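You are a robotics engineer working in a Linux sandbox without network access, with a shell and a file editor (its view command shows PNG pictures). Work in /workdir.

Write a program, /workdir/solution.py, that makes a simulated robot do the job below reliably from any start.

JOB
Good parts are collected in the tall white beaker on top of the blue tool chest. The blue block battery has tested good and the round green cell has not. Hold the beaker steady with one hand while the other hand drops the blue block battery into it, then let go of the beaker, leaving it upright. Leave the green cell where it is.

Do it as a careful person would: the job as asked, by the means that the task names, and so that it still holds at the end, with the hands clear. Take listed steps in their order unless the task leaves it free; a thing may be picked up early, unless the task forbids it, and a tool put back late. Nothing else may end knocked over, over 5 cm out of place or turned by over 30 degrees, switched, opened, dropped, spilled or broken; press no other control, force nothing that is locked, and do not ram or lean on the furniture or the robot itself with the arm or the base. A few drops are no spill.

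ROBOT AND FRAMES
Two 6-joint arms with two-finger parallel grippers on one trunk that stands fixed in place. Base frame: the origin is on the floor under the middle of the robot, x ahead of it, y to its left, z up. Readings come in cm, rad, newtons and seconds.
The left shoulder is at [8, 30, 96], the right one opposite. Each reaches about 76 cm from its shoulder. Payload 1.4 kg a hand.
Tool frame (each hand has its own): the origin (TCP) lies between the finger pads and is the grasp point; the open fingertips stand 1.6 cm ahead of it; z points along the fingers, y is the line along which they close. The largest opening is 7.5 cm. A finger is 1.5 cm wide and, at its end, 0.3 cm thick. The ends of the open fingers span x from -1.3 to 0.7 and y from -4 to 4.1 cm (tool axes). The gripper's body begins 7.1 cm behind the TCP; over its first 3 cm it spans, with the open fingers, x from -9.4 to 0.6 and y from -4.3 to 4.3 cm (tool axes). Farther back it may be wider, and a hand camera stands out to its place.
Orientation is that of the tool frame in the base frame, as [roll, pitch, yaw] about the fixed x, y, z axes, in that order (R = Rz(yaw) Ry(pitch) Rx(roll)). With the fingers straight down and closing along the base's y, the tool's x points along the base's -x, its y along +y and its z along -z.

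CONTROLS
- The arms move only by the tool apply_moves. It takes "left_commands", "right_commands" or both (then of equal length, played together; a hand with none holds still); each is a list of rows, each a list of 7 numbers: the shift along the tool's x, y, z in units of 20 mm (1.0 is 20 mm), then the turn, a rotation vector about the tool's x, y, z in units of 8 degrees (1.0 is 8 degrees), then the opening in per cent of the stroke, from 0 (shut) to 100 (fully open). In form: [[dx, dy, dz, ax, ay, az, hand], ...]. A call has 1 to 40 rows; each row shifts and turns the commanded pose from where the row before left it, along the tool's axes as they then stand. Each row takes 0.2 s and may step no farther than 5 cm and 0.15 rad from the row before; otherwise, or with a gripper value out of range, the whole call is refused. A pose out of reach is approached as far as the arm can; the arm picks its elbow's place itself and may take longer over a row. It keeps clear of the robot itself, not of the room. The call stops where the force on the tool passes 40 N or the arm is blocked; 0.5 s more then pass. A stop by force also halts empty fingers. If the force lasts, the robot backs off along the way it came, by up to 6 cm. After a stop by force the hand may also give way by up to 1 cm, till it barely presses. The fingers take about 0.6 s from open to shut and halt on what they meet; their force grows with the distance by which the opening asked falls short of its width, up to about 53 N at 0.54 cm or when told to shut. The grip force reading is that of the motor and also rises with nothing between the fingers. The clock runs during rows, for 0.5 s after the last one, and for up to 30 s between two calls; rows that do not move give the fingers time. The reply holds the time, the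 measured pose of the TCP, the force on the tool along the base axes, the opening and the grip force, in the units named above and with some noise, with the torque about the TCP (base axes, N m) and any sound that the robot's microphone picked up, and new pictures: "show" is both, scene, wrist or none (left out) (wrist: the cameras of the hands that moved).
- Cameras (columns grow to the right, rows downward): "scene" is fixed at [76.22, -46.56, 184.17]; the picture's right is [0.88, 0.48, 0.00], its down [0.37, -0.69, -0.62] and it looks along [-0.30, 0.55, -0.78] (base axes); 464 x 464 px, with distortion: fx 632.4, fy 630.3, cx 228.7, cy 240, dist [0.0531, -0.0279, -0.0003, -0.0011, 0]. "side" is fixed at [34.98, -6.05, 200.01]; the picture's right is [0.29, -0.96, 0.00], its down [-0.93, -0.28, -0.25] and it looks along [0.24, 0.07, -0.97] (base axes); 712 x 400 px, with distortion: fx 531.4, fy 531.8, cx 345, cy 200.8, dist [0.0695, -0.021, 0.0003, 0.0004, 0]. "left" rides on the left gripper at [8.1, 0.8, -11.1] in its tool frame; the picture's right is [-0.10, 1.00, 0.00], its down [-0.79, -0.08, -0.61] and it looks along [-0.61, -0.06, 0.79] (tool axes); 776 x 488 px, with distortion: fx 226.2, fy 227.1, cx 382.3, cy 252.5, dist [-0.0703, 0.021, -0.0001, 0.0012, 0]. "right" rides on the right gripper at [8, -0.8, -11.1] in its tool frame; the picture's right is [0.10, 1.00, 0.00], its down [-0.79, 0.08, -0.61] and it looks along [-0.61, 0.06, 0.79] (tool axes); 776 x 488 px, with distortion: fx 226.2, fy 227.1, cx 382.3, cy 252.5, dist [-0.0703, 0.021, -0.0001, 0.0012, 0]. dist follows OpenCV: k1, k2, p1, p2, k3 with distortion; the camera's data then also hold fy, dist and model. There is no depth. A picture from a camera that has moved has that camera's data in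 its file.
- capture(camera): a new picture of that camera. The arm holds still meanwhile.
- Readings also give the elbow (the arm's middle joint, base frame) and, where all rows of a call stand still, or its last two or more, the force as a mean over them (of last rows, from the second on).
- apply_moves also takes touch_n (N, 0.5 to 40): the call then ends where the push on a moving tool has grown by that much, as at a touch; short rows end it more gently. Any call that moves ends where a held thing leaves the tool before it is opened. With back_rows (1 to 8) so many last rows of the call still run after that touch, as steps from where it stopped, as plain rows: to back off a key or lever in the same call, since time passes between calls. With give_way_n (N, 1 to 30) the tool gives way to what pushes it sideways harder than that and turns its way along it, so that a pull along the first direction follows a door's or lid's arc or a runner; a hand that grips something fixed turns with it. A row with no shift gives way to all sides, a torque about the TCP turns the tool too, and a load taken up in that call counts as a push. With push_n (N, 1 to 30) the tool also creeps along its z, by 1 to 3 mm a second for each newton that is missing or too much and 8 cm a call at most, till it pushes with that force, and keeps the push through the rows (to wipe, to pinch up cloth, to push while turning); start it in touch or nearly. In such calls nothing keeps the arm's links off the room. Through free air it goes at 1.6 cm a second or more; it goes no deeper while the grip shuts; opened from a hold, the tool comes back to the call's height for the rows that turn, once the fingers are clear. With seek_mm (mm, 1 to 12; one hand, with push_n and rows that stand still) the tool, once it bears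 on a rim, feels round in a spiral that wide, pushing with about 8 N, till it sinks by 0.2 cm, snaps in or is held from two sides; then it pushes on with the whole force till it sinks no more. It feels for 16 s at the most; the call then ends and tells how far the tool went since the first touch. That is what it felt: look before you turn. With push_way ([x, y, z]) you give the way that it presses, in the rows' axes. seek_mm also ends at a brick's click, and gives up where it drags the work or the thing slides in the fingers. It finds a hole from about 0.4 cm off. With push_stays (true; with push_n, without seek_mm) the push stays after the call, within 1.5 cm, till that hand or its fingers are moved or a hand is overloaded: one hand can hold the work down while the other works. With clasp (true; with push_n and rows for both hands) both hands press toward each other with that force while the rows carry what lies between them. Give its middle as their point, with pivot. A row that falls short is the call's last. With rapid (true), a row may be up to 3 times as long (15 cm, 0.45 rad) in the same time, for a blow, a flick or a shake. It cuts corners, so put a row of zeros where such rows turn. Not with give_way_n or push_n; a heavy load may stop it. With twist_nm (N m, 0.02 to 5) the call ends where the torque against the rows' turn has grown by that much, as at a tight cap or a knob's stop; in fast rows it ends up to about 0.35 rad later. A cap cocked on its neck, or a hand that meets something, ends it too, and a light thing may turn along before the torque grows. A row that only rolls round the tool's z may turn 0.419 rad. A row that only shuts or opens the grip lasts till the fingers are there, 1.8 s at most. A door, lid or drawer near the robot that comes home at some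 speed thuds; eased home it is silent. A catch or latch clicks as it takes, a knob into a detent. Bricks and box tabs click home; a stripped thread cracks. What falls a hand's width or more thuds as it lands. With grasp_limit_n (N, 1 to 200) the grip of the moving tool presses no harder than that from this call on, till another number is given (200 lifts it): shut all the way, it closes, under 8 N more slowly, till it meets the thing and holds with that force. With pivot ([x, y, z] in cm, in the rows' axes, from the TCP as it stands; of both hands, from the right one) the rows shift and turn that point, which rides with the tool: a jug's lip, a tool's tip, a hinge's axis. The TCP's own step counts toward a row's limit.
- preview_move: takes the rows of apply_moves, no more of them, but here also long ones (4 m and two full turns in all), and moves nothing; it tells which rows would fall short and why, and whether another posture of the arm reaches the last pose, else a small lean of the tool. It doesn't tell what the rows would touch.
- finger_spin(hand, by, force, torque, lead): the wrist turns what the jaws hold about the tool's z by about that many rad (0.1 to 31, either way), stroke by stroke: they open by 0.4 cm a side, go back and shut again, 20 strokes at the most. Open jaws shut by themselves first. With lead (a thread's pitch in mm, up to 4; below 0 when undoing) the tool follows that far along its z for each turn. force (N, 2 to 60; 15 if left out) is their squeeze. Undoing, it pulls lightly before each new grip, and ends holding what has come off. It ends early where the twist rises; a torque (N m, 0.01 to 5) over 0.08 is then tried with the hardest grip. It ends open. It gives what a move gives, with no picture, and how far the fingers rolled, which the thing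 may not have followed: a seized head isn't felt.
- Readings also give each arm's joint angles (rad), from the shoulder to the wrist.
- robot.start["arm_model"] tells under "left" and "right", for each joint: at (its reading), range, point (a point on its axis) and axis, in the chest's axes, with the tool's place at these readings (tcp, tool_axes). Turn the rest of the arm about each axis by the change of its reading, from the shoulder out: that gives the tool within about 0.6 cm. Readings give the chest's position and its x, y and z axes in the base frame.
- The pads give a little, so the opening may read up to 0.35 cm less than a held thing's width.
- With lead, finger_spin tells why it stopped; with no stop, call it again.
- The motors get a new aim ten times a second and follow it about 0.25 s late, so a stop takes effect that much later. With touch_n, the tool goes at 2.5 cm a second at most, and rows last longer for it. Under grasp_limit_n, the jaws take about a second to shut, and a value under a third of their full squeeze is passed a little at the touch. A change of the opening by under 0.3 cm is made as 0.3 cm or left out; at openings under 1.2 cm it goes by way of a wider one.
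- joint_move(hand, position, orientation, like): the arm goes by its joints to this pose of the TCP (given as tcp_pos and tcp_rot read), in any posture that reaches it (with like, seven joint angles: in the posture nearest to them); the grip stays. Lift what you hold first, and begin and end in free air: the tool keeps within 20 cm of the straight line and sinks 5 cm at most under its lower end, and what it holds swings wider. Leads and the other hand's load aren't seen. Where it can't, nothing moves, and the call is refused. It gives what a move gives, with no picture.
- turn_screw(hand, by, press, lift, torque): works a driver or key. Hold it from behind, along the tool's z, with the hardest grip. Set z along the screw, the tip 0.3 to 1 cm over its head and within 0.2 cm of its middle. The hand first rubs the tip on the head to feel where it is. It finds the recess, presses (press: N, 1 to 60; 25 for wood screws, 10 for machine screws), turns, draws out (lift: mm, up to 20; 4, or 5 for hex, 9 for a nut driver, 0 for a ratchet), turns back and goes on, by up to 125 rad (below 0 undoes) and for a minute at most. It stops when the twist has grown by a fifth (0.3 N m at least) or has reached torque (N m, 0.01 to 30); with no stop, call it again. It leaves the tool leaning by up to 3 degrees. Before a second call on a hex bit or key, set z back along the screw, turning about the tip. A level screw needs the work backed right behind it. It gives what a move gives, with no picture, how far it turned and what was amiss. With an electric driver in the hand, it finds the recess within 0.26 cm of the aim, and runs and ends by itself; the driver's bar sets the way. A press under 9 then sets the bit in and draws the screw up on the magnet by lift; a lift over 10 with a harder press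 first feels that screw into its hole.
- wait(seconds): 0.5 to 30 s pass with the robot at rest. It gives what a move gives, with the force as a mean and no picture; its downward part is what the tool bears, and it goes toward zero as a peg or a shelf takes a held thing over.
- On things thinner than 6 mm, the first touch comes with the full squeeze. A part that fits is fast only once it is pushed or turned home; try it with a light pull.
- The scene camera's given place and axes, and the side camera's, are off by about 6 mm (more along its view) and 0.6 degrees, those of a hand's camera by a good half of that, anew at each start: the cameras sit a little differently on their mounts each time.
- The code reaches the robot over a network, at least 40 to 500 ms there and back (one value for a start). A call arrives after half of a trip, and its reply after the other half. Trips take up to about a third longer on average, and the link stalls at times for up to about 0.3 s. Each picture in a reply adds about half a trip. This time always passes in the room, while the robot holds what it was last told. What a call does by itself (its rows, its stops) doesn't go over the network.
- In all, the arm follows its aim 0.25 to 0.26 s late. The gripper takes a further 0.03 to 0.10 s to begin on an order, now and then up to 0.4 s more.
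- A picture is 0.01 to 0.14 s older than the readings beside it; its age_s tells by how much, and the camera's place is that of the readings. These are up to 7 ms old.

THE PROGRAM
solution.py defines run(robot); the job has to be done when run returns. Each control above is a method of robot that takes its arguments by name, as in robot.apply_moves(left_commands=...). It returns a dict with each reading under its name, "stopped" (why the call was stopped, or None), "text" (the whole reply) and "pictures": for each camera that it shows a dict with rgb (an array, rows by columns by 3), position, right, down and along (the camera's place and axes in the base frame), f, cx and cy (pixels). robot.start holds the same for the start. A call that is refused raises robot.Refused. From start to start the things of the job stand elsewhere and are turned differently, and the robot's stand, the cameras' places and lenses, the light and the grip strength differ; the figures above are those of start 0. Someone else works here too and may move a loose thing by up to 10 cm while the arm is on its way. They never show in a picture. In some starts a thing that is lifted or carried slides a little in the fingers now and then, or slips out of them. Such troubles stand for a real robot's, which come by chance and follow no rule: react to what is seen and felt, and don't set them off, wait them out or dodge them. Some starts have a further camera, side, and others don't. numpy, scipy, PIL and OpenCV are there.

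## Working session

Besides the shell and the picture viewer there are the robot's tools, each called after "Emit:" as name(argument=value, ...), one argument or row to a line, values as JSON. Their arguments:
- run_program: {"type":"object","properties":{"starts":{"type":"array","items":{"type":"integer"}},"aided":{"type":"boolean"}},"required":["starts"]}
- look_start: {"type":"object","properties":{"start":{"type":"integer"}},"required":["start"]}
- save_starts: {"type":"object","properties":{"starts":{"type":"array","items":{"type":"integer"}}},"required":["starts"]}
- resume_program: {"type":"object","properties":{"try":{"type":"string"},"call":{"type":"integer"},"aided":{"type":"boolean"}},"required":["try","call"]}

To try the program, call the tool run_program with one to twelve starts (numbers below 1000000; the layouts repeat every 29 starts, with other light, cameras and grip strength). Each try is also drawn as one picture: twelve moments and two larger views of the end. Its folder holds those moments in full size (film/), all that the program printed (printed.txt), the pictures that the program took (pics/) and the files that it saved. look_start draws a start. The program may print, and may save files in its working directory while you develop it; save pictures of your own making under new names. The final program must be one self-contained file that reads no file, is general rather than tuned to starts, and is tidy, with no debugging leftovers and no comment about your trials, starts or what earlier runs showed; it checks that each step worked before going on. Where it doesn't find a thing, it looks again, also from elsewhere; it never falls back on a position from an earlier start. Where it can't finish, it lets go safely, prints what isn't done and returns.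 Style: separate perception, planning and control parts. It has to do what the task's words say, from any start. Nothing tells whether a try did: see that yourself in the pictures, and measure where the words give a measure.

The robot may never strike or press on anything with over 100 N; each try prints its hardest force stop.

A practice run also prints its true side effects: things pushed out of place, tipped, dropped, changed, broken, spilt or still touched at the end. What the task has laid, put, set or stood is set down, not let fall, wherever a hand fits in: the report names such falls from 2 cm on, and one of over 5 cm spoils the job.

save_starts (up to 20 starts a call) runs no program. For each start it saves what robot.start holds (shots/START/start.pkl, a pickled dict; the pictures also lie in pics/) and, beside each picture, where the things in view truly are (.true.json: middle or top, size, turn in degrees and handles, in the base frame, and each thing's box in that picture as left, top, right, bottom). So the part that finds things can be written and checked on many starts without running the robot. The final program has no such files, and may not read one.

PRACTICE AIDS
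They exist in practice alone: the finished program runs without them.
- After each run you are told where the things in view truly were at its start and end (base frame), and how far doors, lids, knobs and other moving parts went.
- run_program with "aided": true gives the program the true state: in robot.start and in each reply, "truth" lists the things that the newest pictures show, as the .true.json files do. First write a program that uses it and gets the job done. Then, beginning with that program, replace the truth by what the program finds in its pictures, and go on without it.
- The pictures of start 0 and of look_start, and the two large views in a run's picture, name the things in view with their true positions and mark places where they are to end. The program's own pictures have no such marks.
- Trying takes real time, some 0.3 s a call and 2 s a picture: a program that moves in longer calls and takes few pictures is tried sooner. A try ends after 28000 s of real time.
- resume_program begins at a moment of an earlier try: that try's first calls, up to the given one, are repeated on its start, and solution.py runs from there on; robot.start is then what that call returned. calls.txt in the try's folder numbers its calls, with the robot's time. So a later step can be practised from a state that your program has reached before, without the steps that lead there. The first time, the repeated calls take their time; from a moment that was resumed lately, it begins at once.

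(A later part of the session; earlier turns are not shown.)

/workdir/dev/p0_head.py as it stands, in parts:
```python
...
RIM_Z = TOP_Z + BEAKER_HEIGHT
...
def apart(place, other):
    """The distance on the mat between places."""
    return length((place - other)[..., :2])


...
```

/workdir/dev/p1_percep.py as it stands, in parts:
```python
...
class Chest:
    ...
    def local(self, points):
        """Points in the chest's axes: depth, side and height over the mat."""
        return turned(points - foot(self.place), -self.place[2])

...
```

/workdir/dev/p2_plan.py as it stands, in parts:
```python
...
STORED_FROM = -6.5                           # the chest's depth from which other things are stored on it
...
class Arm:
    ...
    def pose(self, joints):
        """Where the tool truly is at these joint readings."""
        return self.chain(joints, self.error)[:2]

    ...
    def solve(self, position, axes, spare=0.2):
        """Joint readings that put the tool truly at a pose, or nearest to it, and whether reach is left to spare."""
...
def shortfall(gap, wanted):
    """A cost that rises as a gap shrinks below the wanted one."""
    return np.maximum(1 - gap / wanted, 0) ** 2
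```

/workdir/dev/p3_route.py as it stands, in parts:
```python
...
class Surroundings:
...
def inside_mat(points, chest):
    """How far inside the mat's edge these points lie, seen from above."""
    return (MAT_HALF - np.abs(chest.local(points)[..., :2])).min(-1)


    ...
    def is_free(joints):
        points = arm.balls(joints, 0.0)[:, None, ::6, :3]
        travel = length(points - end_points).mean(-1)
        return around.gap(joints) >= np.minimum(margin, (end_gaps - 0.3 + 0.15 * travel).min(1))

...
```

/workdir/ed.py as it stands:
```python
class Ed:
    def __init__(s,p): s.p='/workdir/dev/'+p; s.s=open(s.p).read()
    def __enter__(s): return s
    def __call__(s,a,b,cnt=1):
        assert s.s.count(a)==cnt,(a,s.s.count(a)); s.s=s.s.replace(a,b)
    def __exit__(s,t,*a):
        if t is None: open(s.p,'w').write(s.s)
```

View /workdir/v/m.png

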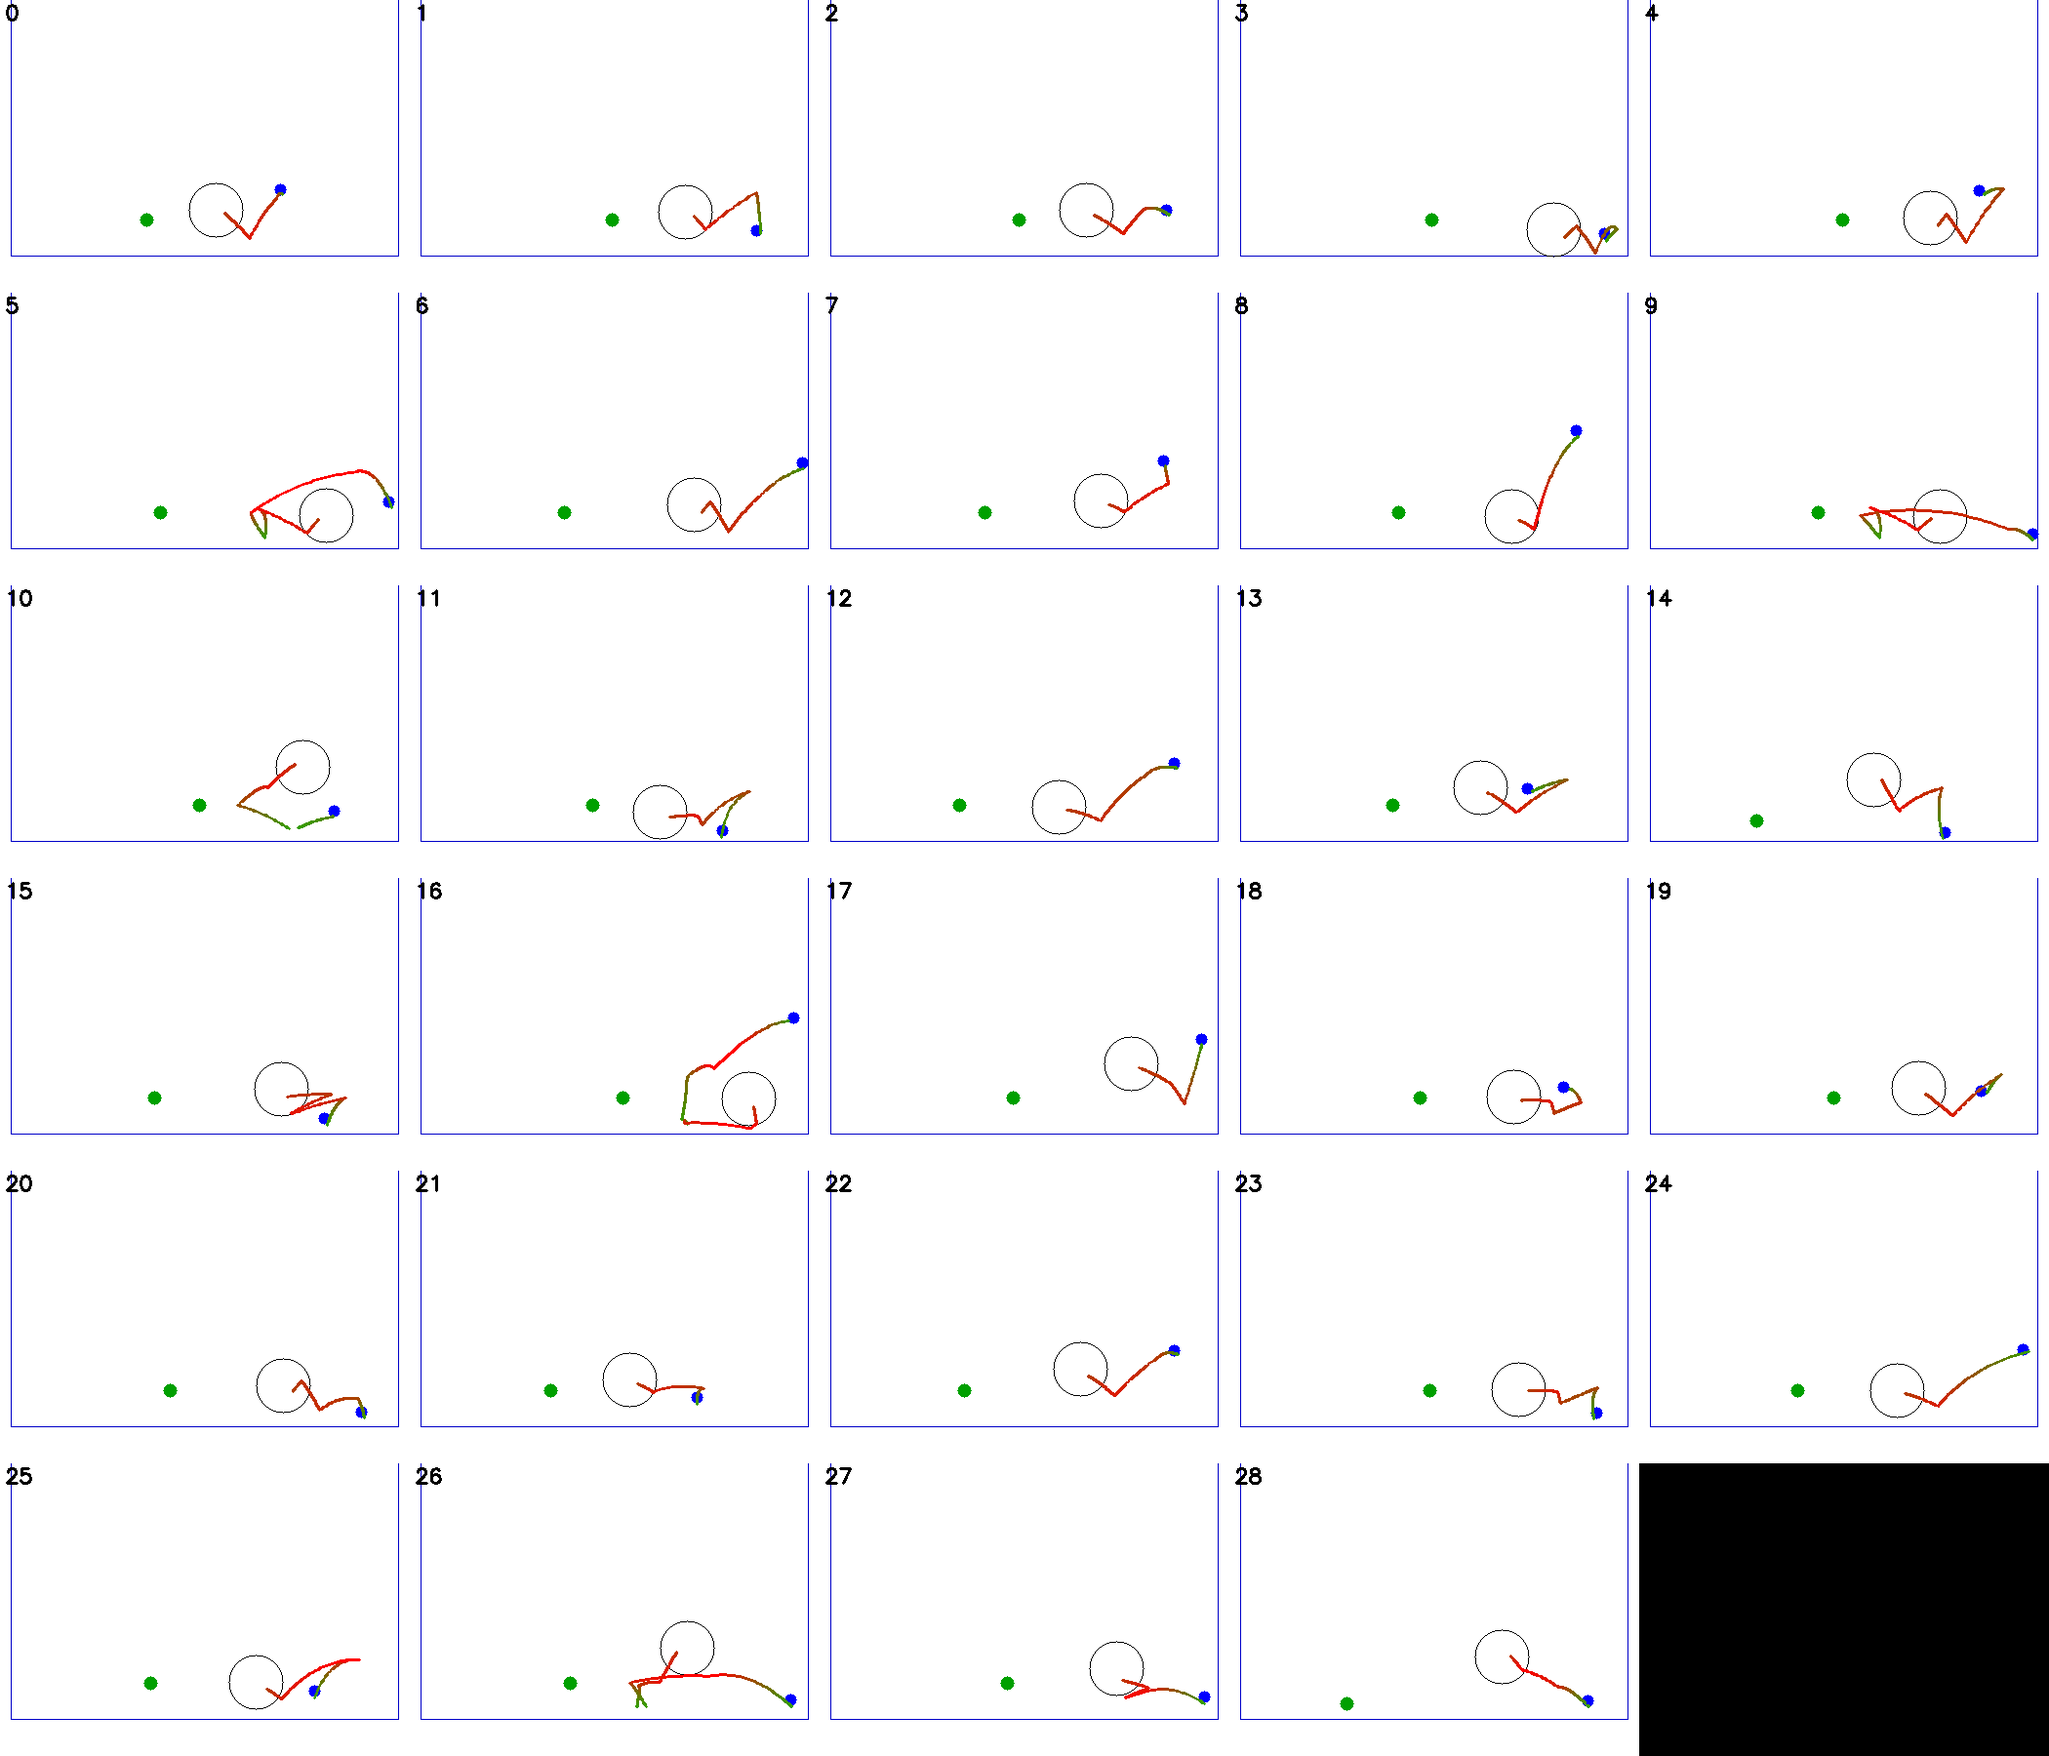

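```bash
cd /workdir; python3 - <<'E'
from ed import Ed
with Ed('p3_route.py') as r:
    r('''        """A cost for carrying the load where a fall would end badly: by the edge, the stored things or the cell."""
''','''        """A cost for carrying the load where it would fall on the cell, or off the free mat that the hand reaches."""
''')
    r('''        free = np.minimum(inside_mat(middle, chest), STORED_FROM + 1 - chest.local(middle)[..., 0])
''','''        free = np.min([inside_mat(middle, chest), STORED_FROM + 1 - chest.local(middle)[..., 0],
                       FARTHEST_PICK - apart(middle, self.arm.base)], axis=0)
''')
    r('return 10 * shortfall(free, 6)','return 8 * shortfall(free, 5)')
    r('''    levers = np.array([50, 40, 35, 25, 18, 12])
''','''    def free_among(samples):
        samples = samples[arm.solve(*arm.pose(samples))[1] & (samples[:, 2] > arm.CRANK)]
        return samples[is_free(samples)]

    levers = np.array([50, 40, 35, 25, 18, 12])
''')
    r('''        samples = samples[arm.solve(*arm.pose(samples))[1] & (samples[:, 2] > arm.CRANK)]
        nodes = np.vstack([ends, samples[is_free(samples)][:150]])
''','''        nodes = np.vstack([ends, free_among(overhead(arm, ends, random))[:100], free_among(samples)[:120]])
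''')
    r('''def route(around''','''def overhead(arm, ends, random, count=300):
    """Random postures that put the tool above the straight line between its places in two postures."""
    (first, last), shares = arm.pose(ends)[0], random.uniform(-0.4, 1.4, (2, count, 1)).clip(0, 1)
    positions = first + shares[0] * (last - first) + random.normal(0, 2, (count, 3))
    positions[:, 2] = random.uniform(positions[:, 2], max(first[2], last[2], RIM_Z) + 12)
    return arm.solve(positions, arm.pose(ends[0] + shares[1] * (ends[1] - ends[0]))[1])[0]


def route(around''')
with Ed('p2_plan.py') as r:
    r('STORED_FROM = -6.5 ','FARTHEST_PICK = 67.0                         # how far from its shoulder a hand can take the battery off the mat\nSTORED_FROM = -6.5 ')
E
sed -n 1,12p dev/p2_plan.py; time python3 t22.py "range(29)"
```

```text
# ======================================================================================
# Planning: the arms' kinematics, gaps to the things around, stances and routes
# ======================================================================================

FINGERTIP = np.array([0.65, 0.0, 1.45])      # the corner on the camera's side, in tool axes
FARTHEST_PICK = 67.0                         # how far from its shoulder a hand can take the battery off the mat
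STORED_FROM = -6.5                           # the chest's depth from which other things are stored on it
# Rows of balls that fill a finger: z, half thickness, radius and the x of each ball, in tool axes.
FINGER_ROWS = ((0.9, 0.2, 0.7, (0,)), (-0.3, 0.25, 0.7, (0, -1)), (-1.7, 0.4, 0.75, (-0.1, -1.2, -2.3)),
               (-3.2, 0.7, 0.95, (-0.3, -2, -3.6)), (-4.7, 1.05, 1.2, (-0.5, -2.2, -3.9, -5.5)),
               (-6.2, 1.15, 1.35, (-0.6, -2.5, -4.4, -6.3, -8.2)))
FINGER_BALLS = np.array([(x, side * half, z, radius) for z, half, radius, xs in FINGER_ROWS
0  | m(4.0, 4.0, 2) cell 13.3 inside 3.1 high-inside 3.1 top 22 len 29 0.6s
1  | m(4.0, 4.0, 2) cell 14.1 inside 3.9 high-inside 4.5 top 22 len 28 0.8s
2  | m(4.0, 4.0, 2) cell 12.9 inside 3.8 high-inside 3.8 top 22 len 28 0.5s
3  | m(4.0, 4.0, 2) cell 23.0 inside 0.6 high-inside 0.6 top 18 len 25 1.5s
4  | m(4.0, 4.0, 2) cell 16.4 inside 2.3 high-inside 2.3 top 20 len 30 0.7s
5  | m4.0 cell 15.5 inside 1.2 high-inside 1.9 top 30 len 68 | m(4.0, 4.0, 2) cell 15.2 inside 2.0 high-inside 2.7 top 22 len 30 2.4s
6  | m(4.0, 4.0, 2) cell 23.5 inside 0.8 high-inside 2.5 top 20 len 31 0.8s
7  | m(4.0, 4.0, 2) cell 21.2 inside 5.0 high-inside 5.0 top 22 len 28 0.6s
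8  | m(4.0, 4.0, 2) cell 20.6 inside 3.3 high-inside 3.3 top 24 len 34 0.6s
9  | m4.0 cell 7.7 inside 0.8 high-inside 1.9 top 44 len 88 | m(4.0, 4.0, 2) cell 9.6 inside 1.8 high-inside 2.6 top 24 len 32 2.6s
10  | m4.0 cell 17.4 inside 2.3 high-inside 99.0 top 7 len 9 | m(4.0, 4.0, 2) cell 6.6 inside 2.1 high-inside 3.7 top 23 len 31 1.7s
11  | m(4.0, 4.0, 2) cell 13.3 inside 0.7 high-inside 2.8 top 23 len 38 0.9s
12  | m(4.0, 4.0, 2) cell 18.4 inside 3.6 high-inside 3.6 top 20 len 32 0.8s
13  | m(4.0, 4.0, 2) cell 16.4 inside 4.9 high-inside 4.9 top 22 len 31 0.5s
14  | m(4.0, 4.0, 2) cell 22.5 inside 0.6 high-inside 1.9 top 23 len 28 0.7s
15  | m(4.0, 4.0, 2) cell 22.6 inside 0.5 high-inside 0.5 top 24 len 39 0.9s
16  | m4.0 cell 10.5 inside 2.5 high-inside 4.4 top 31 len 60 | m(1.5, 4.0, 3) cell 11.9 inside 0.5 high-inside 0.5 top 23 len 30 6.2s
17  | m(4.0, 4.0, 2) cell 22.2 inside 2.8 high-inside 3.3 top 20 len 28 0.6s
18  | m(4.0, 4.0, 2) cell 17.3 inside 3.6 high-inside 3.6 top 19 len 27 1.0s
19  | m(4.0, 4.0, 2) cell 15.6 inside 3.1 high-inside 3.1 top 22 len 30 0.6s
20  | m(4.0, 4.0, 2) cell 21.0 inside 1.6 high-inside 2.8 top 20 len 26 0.9s
21  | m(4.0, 4.0, 2) cell 14.9 inside 3.9 high-inside 5.0 top 22 len 27 1.0s
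22  | m(4.0, 4.0, 2) cell 21.2 inside 5.3 high-inside 5.3 top 22 len 28 0.5s
23  | m(4.0, 4.0, 2) cell 16.7 inside 1.4 high-inside 3.2 top 19 len 25 0.9s
24  | m(4.0, 4.0, 1) cell 18.4 inside 1.5 high-inside 3.6 top 22 len 32 0.5s
25  | m(4.0, 4.0, 2) cell 19.9 inside 3.5 high-inside 3.5 top 27 len 46 1.6s
26  | m4.0 cell 12.4 inside 2.2 high-inside 2.9 top 29 len 60 | m(4.0, 4.0, 2) cell 12.1 inside 2.2 high-inside 2.8 top 23 len 27 3.1s
27  | m(4.0, 4.0, 1) cell 19.6 inside 0.8 high-inside 0.8 top 23 len 29 0.2s
28  | m(4.0, 4.0, 2) cell 29.2 inside 2.1 high-inside 3.2 top 23 len 30 0.4s
real	0m48.484s
user	1m16.652s
sys	0m3.762s
```

View /workdir/v/m.png

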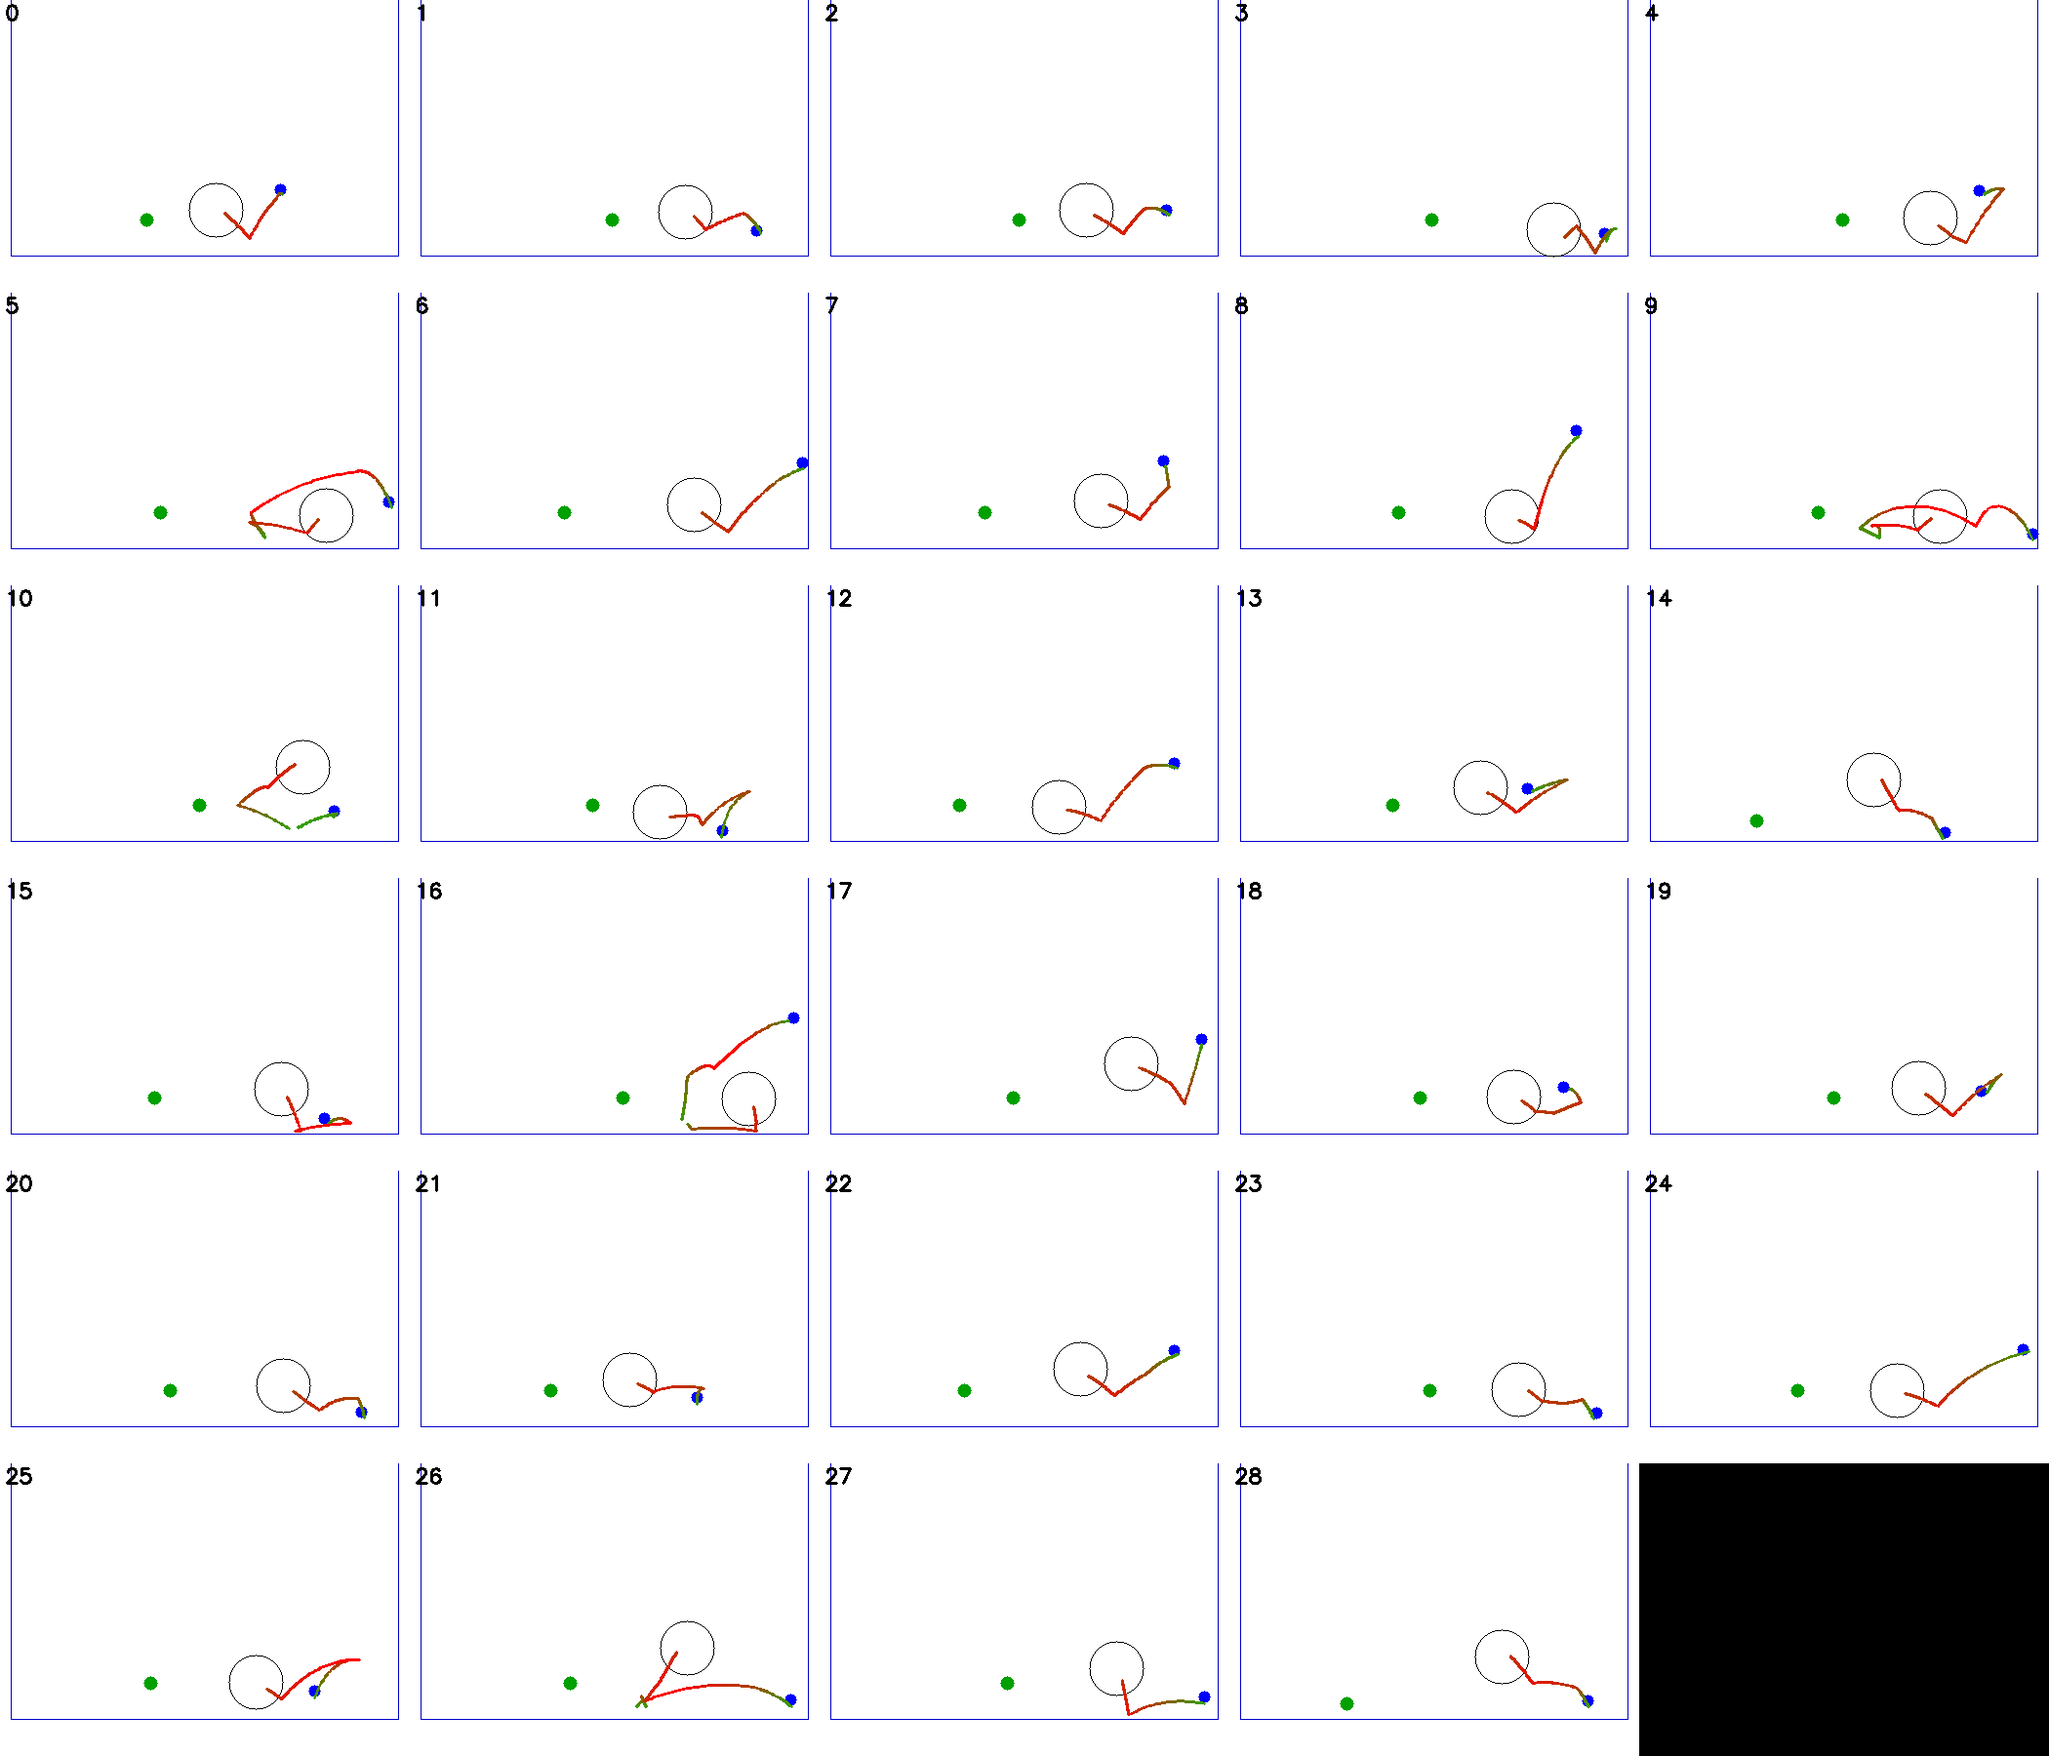

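```bash
cd /workdir && md5sum solution.py old/final2.py && python3 -m py_compile solution.py && wc solution.py && awk 'length>120' solution.py | wc -l && grep -n -i -E "debug|truth|open\(|pickle|imwrite|start [0-9]|trial" solution.py; ls; ls dev old
```

```text
8d775dea1da6550f26d1bb7f19964698  solution.py
8d775dea1da6550f26d1bb7f19964698  old/final2.py
 1773 10458 87821 solution.py
0
413:    trial = mean[index] + 1e-4 * np.eye(len(index) + 1, len(index), -1)
414:    pose = view.pose(trial[:, :-3])
415:    outline = thing.outline(trial[:, -3:], pose[0])
__pycache__
build.sh
dev
dry.py
dump.py
ed.py
ev.py
final.py
kin_check.py
lib.py
mont.py
mp.py
old
pics
ref.py
rp.py
runs
shots
slide.py
slide2.py
sm.py
solution.py
start0
t1.py
t10.py
t11.py
t12.py
t13.py
t14.py
t15.py
t16.py
t17.py
t18.py
t19.py
t2.py
t20.py
t21.py
t22.py
t3.py
t4.py
t5.py
t6.py
t7.py
t8.py
t9.py
turn.py
util.py
v
dev:
base.py
dbg.py
e1.py
e2.py
e3.py
p0_head.py
p1_percep.py
p1b_scene.py
p2_plan.py
p2b_stance.py
p3_route.py
p4_control.py

old:
base.py
c2
c4
c5
c6
c7
e1.py
e2.py
final1.py
final2.py
p0_head.py
p1_percep.py
p2_plan.py
p3_route.py
```

```bash
cd /workdir && sed -n 1,420p solution.py
```

```text
"""Hold the beaker by its rim with one hand and drop the block battery into it with the other.

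Lengths are in cm and angles in rad, in the robot's base frame.
"""
import copy
from dataclasses import dataclass, replace

import cv2
import numpy as np
from scipy.sparse.csgraph import shortest_path
from scipy.spatial.transform import Rotation

UP = np.array([0.0, 0.0, 1.0])
DEG = np.pi / 180
SIDES = ("left", "right")
STROKE = 7.5

# Sizes of the furniture and of the things of the job.
TOP_Z = 96.0                         # the mat on the chest
MAT_HALF = np.array([22.1, 33.1])    # half its depth and width, inside the lip
LIP_WIDTH, LIP_HEIGHT = 1.0, 0.9
BEAKER_HEIGHT, RIM_RADIUS, FOOT_RADIUS, WALL = 13.0, 4.8, 4.45, 0.25
RIM_Z = TOP_Z + BEAKER_HEIGHT
STANDING, ON_EDGE, FLAT = (2.55, 1.7, 4.45), (4.45, 1.7, 2.55), (4.45, 2.55, 1.7)


def heading(angle):
    """Level unit vectors at these azimuths."""
    angle = np.asarray(angle, float)
    return np.stack([np.cos(angle), np.sin(angle), np.zeros_like(angle)], -1)


def azimuth(vector):
    return np.arctan2(vector[..., 1], vector[..., 0])


def dot(a, b):
    return np.einsum("...i,...i->...", a, b)


def length(vector):
    return np.sqrt(dot(vector, vector))


def turned(vector, angle):
    """Vectors turned about the vertical."""
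    c, s = np.cos(angle), np.sin(angle)
    x, y = c * vector[..., 0] - s * vector[..., 1], s * vector[..., 0] + c * vector[..., 1]
    return np.stack([x, y, np.broadcast_to(vector[..., 2], x.shape)], -1)


def transposed(matrix):
    return np.swapaxes(matrix, -1, -2)


def foot(place):
    """The point on the mat for places given as (x, y, yaw)."""
    return place * [1, 1, 0] + TOP_Z * UP


def apart(place, other):
    """The distance on the mat between places."""
    return length((place - other)[..., :2])


def grid(*axes):
    """Every combination of the values on these axes, one a row."""
    return np.stack(np.meshgrid(*axes, indexing="ij"), -1).reshape(-1, len(axes))


# ======================================================================================
# Perception: outlines of known shapes are laid on the edges in the pictures
# ======================================================================================

BLUE, BRIGHT, ANY = range(3)         # an edge has blue inside, brighter inside, or any contrast
EDGE_SCALE = (0.05, 0.05, 0.04)      # the slope at which an edge counts as half sure
EDGE_BLOOM = np.array([0.4, 0.5, 0.0])   # pixels by which an edge shows outside its place
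DIRECTIONS = 16


@dataclass
class Outline:
    """Points on a thing's edges; seen from the camera, the inside is left of each tangent."""
    points: np.ndarray
    tangents: np.ndarray
    kinds: np.ndarray
    shown: np.ndarray


@dataclass
class Chest:
    place: np.ndarray
    name, roughness = "chest", 0.1

    def outline(self, place, eye):
        """The line between the mat and the blue lip."""
        local, inward = [], []
        for axis, count in ((0, 30), (1, 20)):
            for side, along in grid([-1, 1], np.linspace(-0.96, 0.96, count)):
                local.append(np.r_[np.roll([side, along], axis) * MAT_HALF, 0])
                inward.append(np.r_[np.roll([-side, 0], axis), 0])
        yaw = place[..., None, 2]
        points = foot(place)[..., None, :] + turned(np.array(local), yaw)
        inward = turned(np.array(inward), yaw)
        height = eye[..., None, 2] - TOP_Z - LIP_HEIGHT
        over_lip = dot(eye[..., None, :] - points, inward) < 0
        points = points + over_lip[..., None] * (LIP_HEIGHT * UP - LIP_WIDTH * (height < 0)[..., None] * inward)
        return Outline(points, np.cross(UP, inward), np.full(len(local), BLUE), over_lip | (height > 0.5))

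    def hides(self, eye, points):
        """Whether the blue lip lies on the line of sight to these points, before or behind them."""
        eye, points = self.local(eye), self.local(points)
        rays = points - eye
        blur = 0.1 + 0.003 * length(rays)
        entry = (np.maximum(np.abs(eye[:2]) - MAT_HALF, 0) / (np.abs(rays[..., :2]) + 1e-6)).max(-1)
        slope = rays[..., :2] / np.maximum(-rays[..., 2:], 1e-3)
        high, low = ((np.abs(eye[:2] + (eye[2] - z)[..., None] * slope) - MAT_HALF).max(-1)
                     for z in (LIP_HEIGHT + blur, -blur))
        return ((entry > 0) & (eye[2] + entry * rays[..., 2] < LIP_HEIGHT + blur)
                | (np.maximum(high, low) > -blur) & (np.minimum(high, low) < LIP_WIDTH + blur))

    def local(self, points):
        """Points in the chest's axes: depth, side and height over the mat."""
        return turned(points - foot(self.place), -self.place[2])

    def admits(self, places):
        """Whether a thing can be at these places."""
        return (np.abs(self.local(foot(places))[..., :2]) < MAT_HALF - 0.4).all(-1)

    def places(self, step, inset):
        """Places all over the mat."""
        half = MAT_HALF - inset
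        local = grid(np.arange(-half[0], half[0], step), np.arange(-half[1], half[1], step), [0.0])
        return (turned(local, self.place[2]) + self.place) * [1, 1, 0]


@dataclass
class Beaker:
    place: np.ndarray
    name, roughness = "beaker", 0.1

    def outline(self, place, eye):
        """The rim, both flanks and the near side of the foot."""
        base = foot(place)[..., None, :]
        to_eye = eye[..., None, :] - base
        facing, height = azimuth(to_eye), to_eye[..., 2]
        taper = (RIM_RADIUS - FOOT_RADIUS) / BEAKER_HEIGHT
        flank = np.arccos(np.clip((FOOT_RADIUS + taper * height) / length(to_eye[..., :2]), 0, 0.99))
        around, rise = np.linspace(-np.pi, np.pi, 36, endpoint=False), np.linspace(0.1, 0.95, 14)
        angle = facing + np.concatenate([around + 0 * flank, flank + 0 * rise, -flank + 0 * rise,
                                         flank * np.linspace(-0.8, 0.8, 6)], -1)
        z = BEAKER_HEIGHT * np.r_[np.ones(36), rise, rise, np.zeros(6)]
        on_rim, on_foot = z == BEAKER_HEIGHT, z == 0
        points = base + (FOOT_RADIUS + taper * z - 0.2 * on_foot)[:, None] * heading(angle) + z[:, None] * UP
        tangents = np.where((on_rim | on_foot)[:, None], heading(angle + np.pi / 2), UP)
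        from_above = height > BEAKER_HEIGHT + 0.06 * length(to_eye)
        shown = ~on_rim | from_above | (np.cos(angle - facing) > np.cos(flank))
        return Outline(points, tangents, np.where(on_rim & from_above, BRIGHT, ANY), shown)

    def hides(self, eye, points):
        """Whether the beaker stands between the eye and these points."""
        rays, centre = points - eye, (self.place - eye)[:2]
        span = length(rays[..., :2]) + 1e-6
        along = rays[..., :2] @ centre / span
        half_chord = np.sqrt(np.maximum((RIM_RADIUS + 0.2) ** 2 - centre @ centre + along ** 2, 0))
        leaves = np.minimum((along + half_chord) / span, 1)
        return ((half_chord > 0) & (along > 0) & (along - half_chord < span)
                & (eye[2] + leaves * rays[..., 2] < RIM_Z + 0.2))

    def admits(self, places):
        return apart(places, self.place) > FOOT_RADIUS


@dataclass
class Battery:
    place: np.ndarray
    size: tuple = STANDING
    name, roughness = "battery", 0.12

    def outline(self, place, eye):
        """The silhouette of the block."""
        half, axes = np.array(self.size) / 2, np.eye(3)
        local, first, second = [], [], []
        for k in range(3):
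            for a, b in grid([-1, 1], [-1, 1]):
                u, v = a * axes[(k + 1) % 3], b * axes[(k + 2) % 3]
                for along in np.linspace(-0.7, 0.7, 1 + int(1.7 * self.size[k])):
                    local.append((u + v + along * axes[k] + UP) * half)
                    first.append(u)
                    second.append(v)
        yaw = place[..., None, 2]
        points = foot(place)[..., None, :] + turned(np.array(local), yaw)
        first, second = turned(np.array(first), yaw), turned(np.array(second), yaw)
        to_eye = eye[..., None, :] - points
        sees_first, sees_second = dot(to_eye, first) > 0, dot(to_eye, second) > 0
        tangents = np.cross(first, second) * np.where(sees_first, 1, -1)[..., None]
        return Outline(points, tangents, np.full(len(local), BLUE), sees_first != sees_second)

    def core(self):
        """Points spread through the block's inside."""
        local = (grid(*[[-0.3, 0, 0.3]] * 3) + UP / 2) * self.size
        return foot(self.place) + turned(local, self.place[2])

    def hides(self, eye, points):
        return np.zeros(points.shape[:-1], bool)


@dataclass
class Fingers:
    """Both fingertips, in tool axes; their place is (opening, 0, 0)."""
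    place: np.ndarray
    name, roughness = "fingers", 0.0
    CORNERS = np.array([(-4.0, 0.0, -3.3), (-0.72, 0.0, 1.37), (0.62, 0.0, 1.38), (0.62, 0.29, 1.35),
                        (0.64, 0.74, -1.33), (0.64, 1.51, -3.2)])
    COUNTS = (8, 3, 1, 7, 6)

    def outline(self, place, eye):
        """The silhouettes of the dark fingers against what lies behind them."""
        steps = np.repeat(np.diff(self.CORNERS, axis=0), self.COUNTS, 0)
        share = np.concatenate([(np.arange(count) + 0.7) / (count + 0.4) for count in self.COUNTS])
        one = np.repeat(self.CORNERS[:-1], self.COUNTS, 0) + share[:, None] * steps
        outward = np.repeat([[0, 0.5, 0], [0, -0.5, 0]], len(one), 0)
        points = np.vstack([one, one * [1, -1, 1]]) + place[..., None, :1] * outward
        tangents = np.vstack([steps, steps * [-1, 1, -1]])
        return Outline(points, tangents / length(tangents)[:, None], np.full(len(outward), BRIGHT),
                       np.ones(points.shape[:-1], bool))


class View:
    """One picture with its lens and its edges.

    name is the camera's error in the belief, and pose(error) gives the camera's place and axes.
    blockers are balls (x, y, z, radius) that fill the robot's parts.
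    """

    def __init__(self, picture, name, pose, blockers):
        self.name, self.pose, self.blockers = name, pose, blockers
        self.focal = np.array([picture["f"], picture.get("fy", picture["f"])])
        self.centre = np.array([picture["cx"], picture["cy"]])
        self.dist = np.array(picture.get("dist", np.zeros(5)), float)
        rgb = cv2.GaussianBlur(np.asarray(picture["rgb"], np.float32), (0, 0), 0.8)
        self.size = np.array(rgb.shape[1::-1])
        red, green, blue = cv2.split(rgb)
        blueness = np.clip((blue - np.maximum(red, 0.9 * green)) / (blue + red + 20), 0, 0.3)
        greenness = np.clip((green - np.maximum(red, 0.75 * blue)) / (green + red + 20), 0, 0.3)
        self.tint = blueness - greenness
        layers = np.dstack([blueness, np.log(rgb + 25)])
        self.slopes = [cv2.Sobel(layers, cv2.CV_32F, dx, 1 - dx, scale=0.125) for dx in (1, 0)]
        self.maps = {}

    def project(self, points, pose):
        """Pixels of points (..., n, 3), and whether they lie in the picture."""
        eye, axes = pose
        local = (points - eye[..., None, :]) @ transposed(axes)
        depth = np.maximum(local[..., 2], 0.5)
        x, y = local[..., 0] / depth, local[..., 1] / depth
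        k1, k2, p1, p2, k3 = self.dist
        r2 = np.minimum(x * x + y * y, 5.0)
        gain = 1 + r2 * (k1 + r2 * (k2 + r2 * k3))
        u = (x * gain + 2 * p1 * x * y + p2 * (r2 + 2 * x * x)) * self.focal[0] + self.centre[0]
        v = (y * gain + 2 * p2 * x * y + p1 * (r2 + 2 * y * y)) * self.focal[1] + self.centre[1]
        inside = (depth > 1) & (r2 < 5) & (u > 3) & (v > 3) & (u < self.size[0] - 4) & (v < self.size[1] - 4)
        return np.stack([u, v], -1), inside

    def trace(self, outline, pose):
        """Pixels, inward normals and visibility of an outline."""
        pixels, inside = self.project(outline.points, pose)
        step = self.project(outline.points + 0.05 * outline.tangents, pose)[0] - pixels
        normals = step[..., ::-1] * [1, -1] / (length(step)[..., None] + 1e-9)
        return pixels - EDGE_BLOOM[outline.kinds][..., None] * normals, normals, inside & outline.shown

    def clear(self, eye, points, things):
        """Whether neither the robot nor one of these things stands between the eye and the points."""
        rays, centres = points - eye, self.blockers[:, :3] - eye
        reach = length(rays)[..., None]
        nearest = rays @ centres.T / reach
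        along = np.clip(nearest, 0, reach)
        hidden = (dot(centres, centres) - 2 * along * nearest + along ** 2 < self.blockers[:, 3] ** 2).any(-1)
        for thing in things:
            hidden |= thing.hides(eye, points)
        return ~hidden

    def unhidden(self, eye, thing, things):
        """Which points of a thing's outline neither the robot nor the other things hide."""
        others = [other for other in things if other is not thing]
        return self.clear(eye, thing.outline(thing.place, eye).points, others)

    @staticmethod
    def sample(image, pixels):
        flat = pixels.reshape(-1, 2).astype(np.float32)
        padded = np.resize(flat, (-(-len(flat) // 1000), 1000, 2))
        values = cv2.remap(image, padded, None, cv2.INTER_LINEAR)
        return values.reshape(-1, *image.shape[2:])[:len(flat)].reshape(pixels.shape[:-1] + image.shape[2:])

    @staticmethod
    def edge_rater(dx, dy, kind):
        """From the layers' slopes, a function that rates an edge of this kind (0 to 1) by its normal."""
        if kind == ANY:
            xx, xy, yy = (dot(a[..., 1:], b[..., 1:]) for a, b in ((dx, dx), (dx, dy), (dy, dy)))
        else:
            x, y = (d[..., 0].copy() if kind == BLUE else dot(d[..., 1:], np.float32([1, 1, 1]) / 3) for d in (dx, dy))

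        def rate(c, s):
            if kind == ANY:
                across = np.abs(c * c * xx + 2 * c * s * xy + s * s * yy)
                slope = np.sqrt(across) - np.sqrt(np.abs(xx + yy - across))
            else:
                slope = c * x + s * y - np.abs(c * y - s * x)
            slope = np.maximum(slope, 0)
            return slope / (slope + EDGE_SCALE[kind])
        return rate

    def edge_maps(self, kind, slack):
        """At half size, for each direction, how near a fitting edge each pixel is."""
        if (kind, slack) not in self.maps:
            if slack == 0:
                rate = self.edge_rater(*self.slopes, kind)
                normals = heading(np.arange(DIRECTIONS) * 2 * np.pi / DIRECTIONS).astype(np.float32)
                maps = [cv2.dilate(rate(c, s), np.ones((2, 2), np.uint8))[1::2, 1::2] for c, s, _ in normals]
            else:
                maps = [cv2.GaussianBlur(cv2.dilate(fine, np.ones((2 * slack + 1,) * 2, np.uint8)), (0, 0), 0.6 * slack)
                        for fine in self.edge_maps(kind, 0)]
            self.maps[kind, slack] = np.array(maps)
        return self.maps[kind, slack]

    def support(self, outline, pose, tolerance, clear):
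        """How far the edges speak for each of many outlines that may lie off by tolerance pixels."""
        slack = min((0, 1, 2, 3, 5, 8), key=lambda half: abs(2 * half + 1 - tolerance))
        pixels, normals, shown = self.trace(outline, pose)
        column, row = np.moveaxis(np.clip(pixels / 2 + 0.25, 0, self.size // 2 - 1).astype(int), -1, 0)
        direction = np.rint(azimuth(normals) * DIRECTIONS / (2 * np.pi)).astype(int) % DIRECTIONS
        values = np.zeros(shown.shape)
        for kind in np.unique(outline.kinds):
            values += (outline.kinds == kind) * self.edge_maps(kind, slack)[direction, row, column]
        return ((values - 0.12) * (shown & clear)).sum(-1) / np.maximum(outline.shown.sum(-1), 1)

    def nearest_edges(self, pixels, normals, kinds, reach, units):
        """Offset along each normal to the likeliest edge within reach, in units of so many pixels, and its rating."""
        offsets = np.arange(-reach, reach + 0.1, 0.5)
        tangents = normals[:, ::-1] * [1, -1]
        spots = (pixels[:, None, None] + offsets[:, None, None] * (units * normals)[:, None, None]
                 + np.array([-1.5, 0, 1.5])[:, None] * tangents[:, None, None])
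        dx, dy = (self.sample(image, spots).mean(2) for image in self.slopes)
        rating = np.choose(kinds[:, None], [self.edge_rater(dx, dy, kind)(normals[:, :1], normals[:, 1:])
                                            for kind in (BLUE, BRIGHT, ANY)])
        left, middle, right = rating[:, :-2], rating[:, 1:-1], rating[:, 2:]
        peaks = middle * ((middle > left) & (middle >= right))
        rows, best = np.arange(len(pixels)), np.argmax(peaks / (1 + (2 * offsets[1:-1] / reach) ** 2), 1)
        bend = np.minimum(left + right - 2 * middle, -1e-6)[rows, best]
        return offsets[1:-1][best] + np.clip(0.25 * (left - right)[rows, best] / bend, -0.25, 0.25), peaks[rows, best]


class Belief:
    """Named values, the things' places and the cameras' errors, with their joint covariance."""

    def __init__(self, sizes):
        ends = np.cumsum(list(sizes.values()))
        self.index = {name: np.arange(end - size, end) for (name, size), end in zip(sizes.items(), ends)}
        self.mean, self.cov = np.zeros(ends[-1]), np.eye(ends[-1])

    def __getitem__(self, name):
        return self.mean[self.index[name]]

    def reset(self, name, value, sigma):
        index = self.index[name]
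        self.mean[index] = value
        self.cov[index] = self.cov[:, index] = 0
        self.loosen(name, sigma)

    def loosen(self, name, sigma):
        self.cov[self.index[name], self.index[name]] += np.square(sigma)

    def spread(self, name):
        """A matrix that turns unit noise into this value's uncertainty."""
        return np.linalg.cholesky(self.cov[np.ix_(self.index[name], self.index[name])]).T


@dataclass
class Fit:
    mean: np.ndarray
    cov: np.ndarray
    met: dict           # for each view and thing, how many outline points lie on an edge
    in_view: dict       # how many could have
    weight: dict        # and what each counts, which is less for a thing that shows small

    def share(self, name, least=12):
        """The largest share of a thing's outline that lies on edges, over the views that show it."""
        return max((self.met[key] / max(count, least) for key, count in self.in_view.items() if key[1] == name),
                   default=0)

    def evidence(self, name):
        """How many more outline points of a thing, or in a view, lie on edges than chance could put there."""
        return sum(max(self.weight[key] * (self.met[key] - 0.35 * count), -3)
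                   for key, count in self.in_view.items() if name in key)

    def is_close(self, name):
        """Whether nearly all of a thing's outline lies on edges in a fixed view, or most of it in all views."""
        counts = {key[0]: (self.met[key], count) for key, count in self.in_view.items() if key[1] == name}
        return (any(met >= 0.9 * max(count, 25) for camera, (met, count) in counts.items() if camera not in SIDES)
                or sum(met - 0.72 * count for met, count in counts.values()) > 0)

    def covers(self, name, least=16):
        """Whether some view has enough of a thing's outline in sight to tell if it is there."""
        return any(count >= least for key, count in self.in_view.items() if key[1] == name)


def edge_terms(belief, mean, view, thing, clear, reach):
    """For one outline in one view: offsets to the edges, their ratings and how they change with the belief.

    Offsets count in pixels, or in the outline's roughness (cm) where a thing is so near that this is more.
    """
    index = np.r_[belief.index[view.name], belief.index[thing.name]]
    trial = mean[index] + 1e-4 * np.eye(len(index) + 1, len(index), -1)
    pose = view.pose(trial[:, :-3])
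    outline = thing.outline(trial[:, -3:], pose[0])
    pixels, normals, shown = view.trace(outline, pose)
    used = shown.all(0) & clear & (np.ptp(np.broadcast_to(outline.kinds, shown.shape), axis=0) == 0)
    slopes = np.zeros((used.sum(), len(mean)))
    if not used.any():
        return np.zeros(0), np.zeros(0), slopes
```

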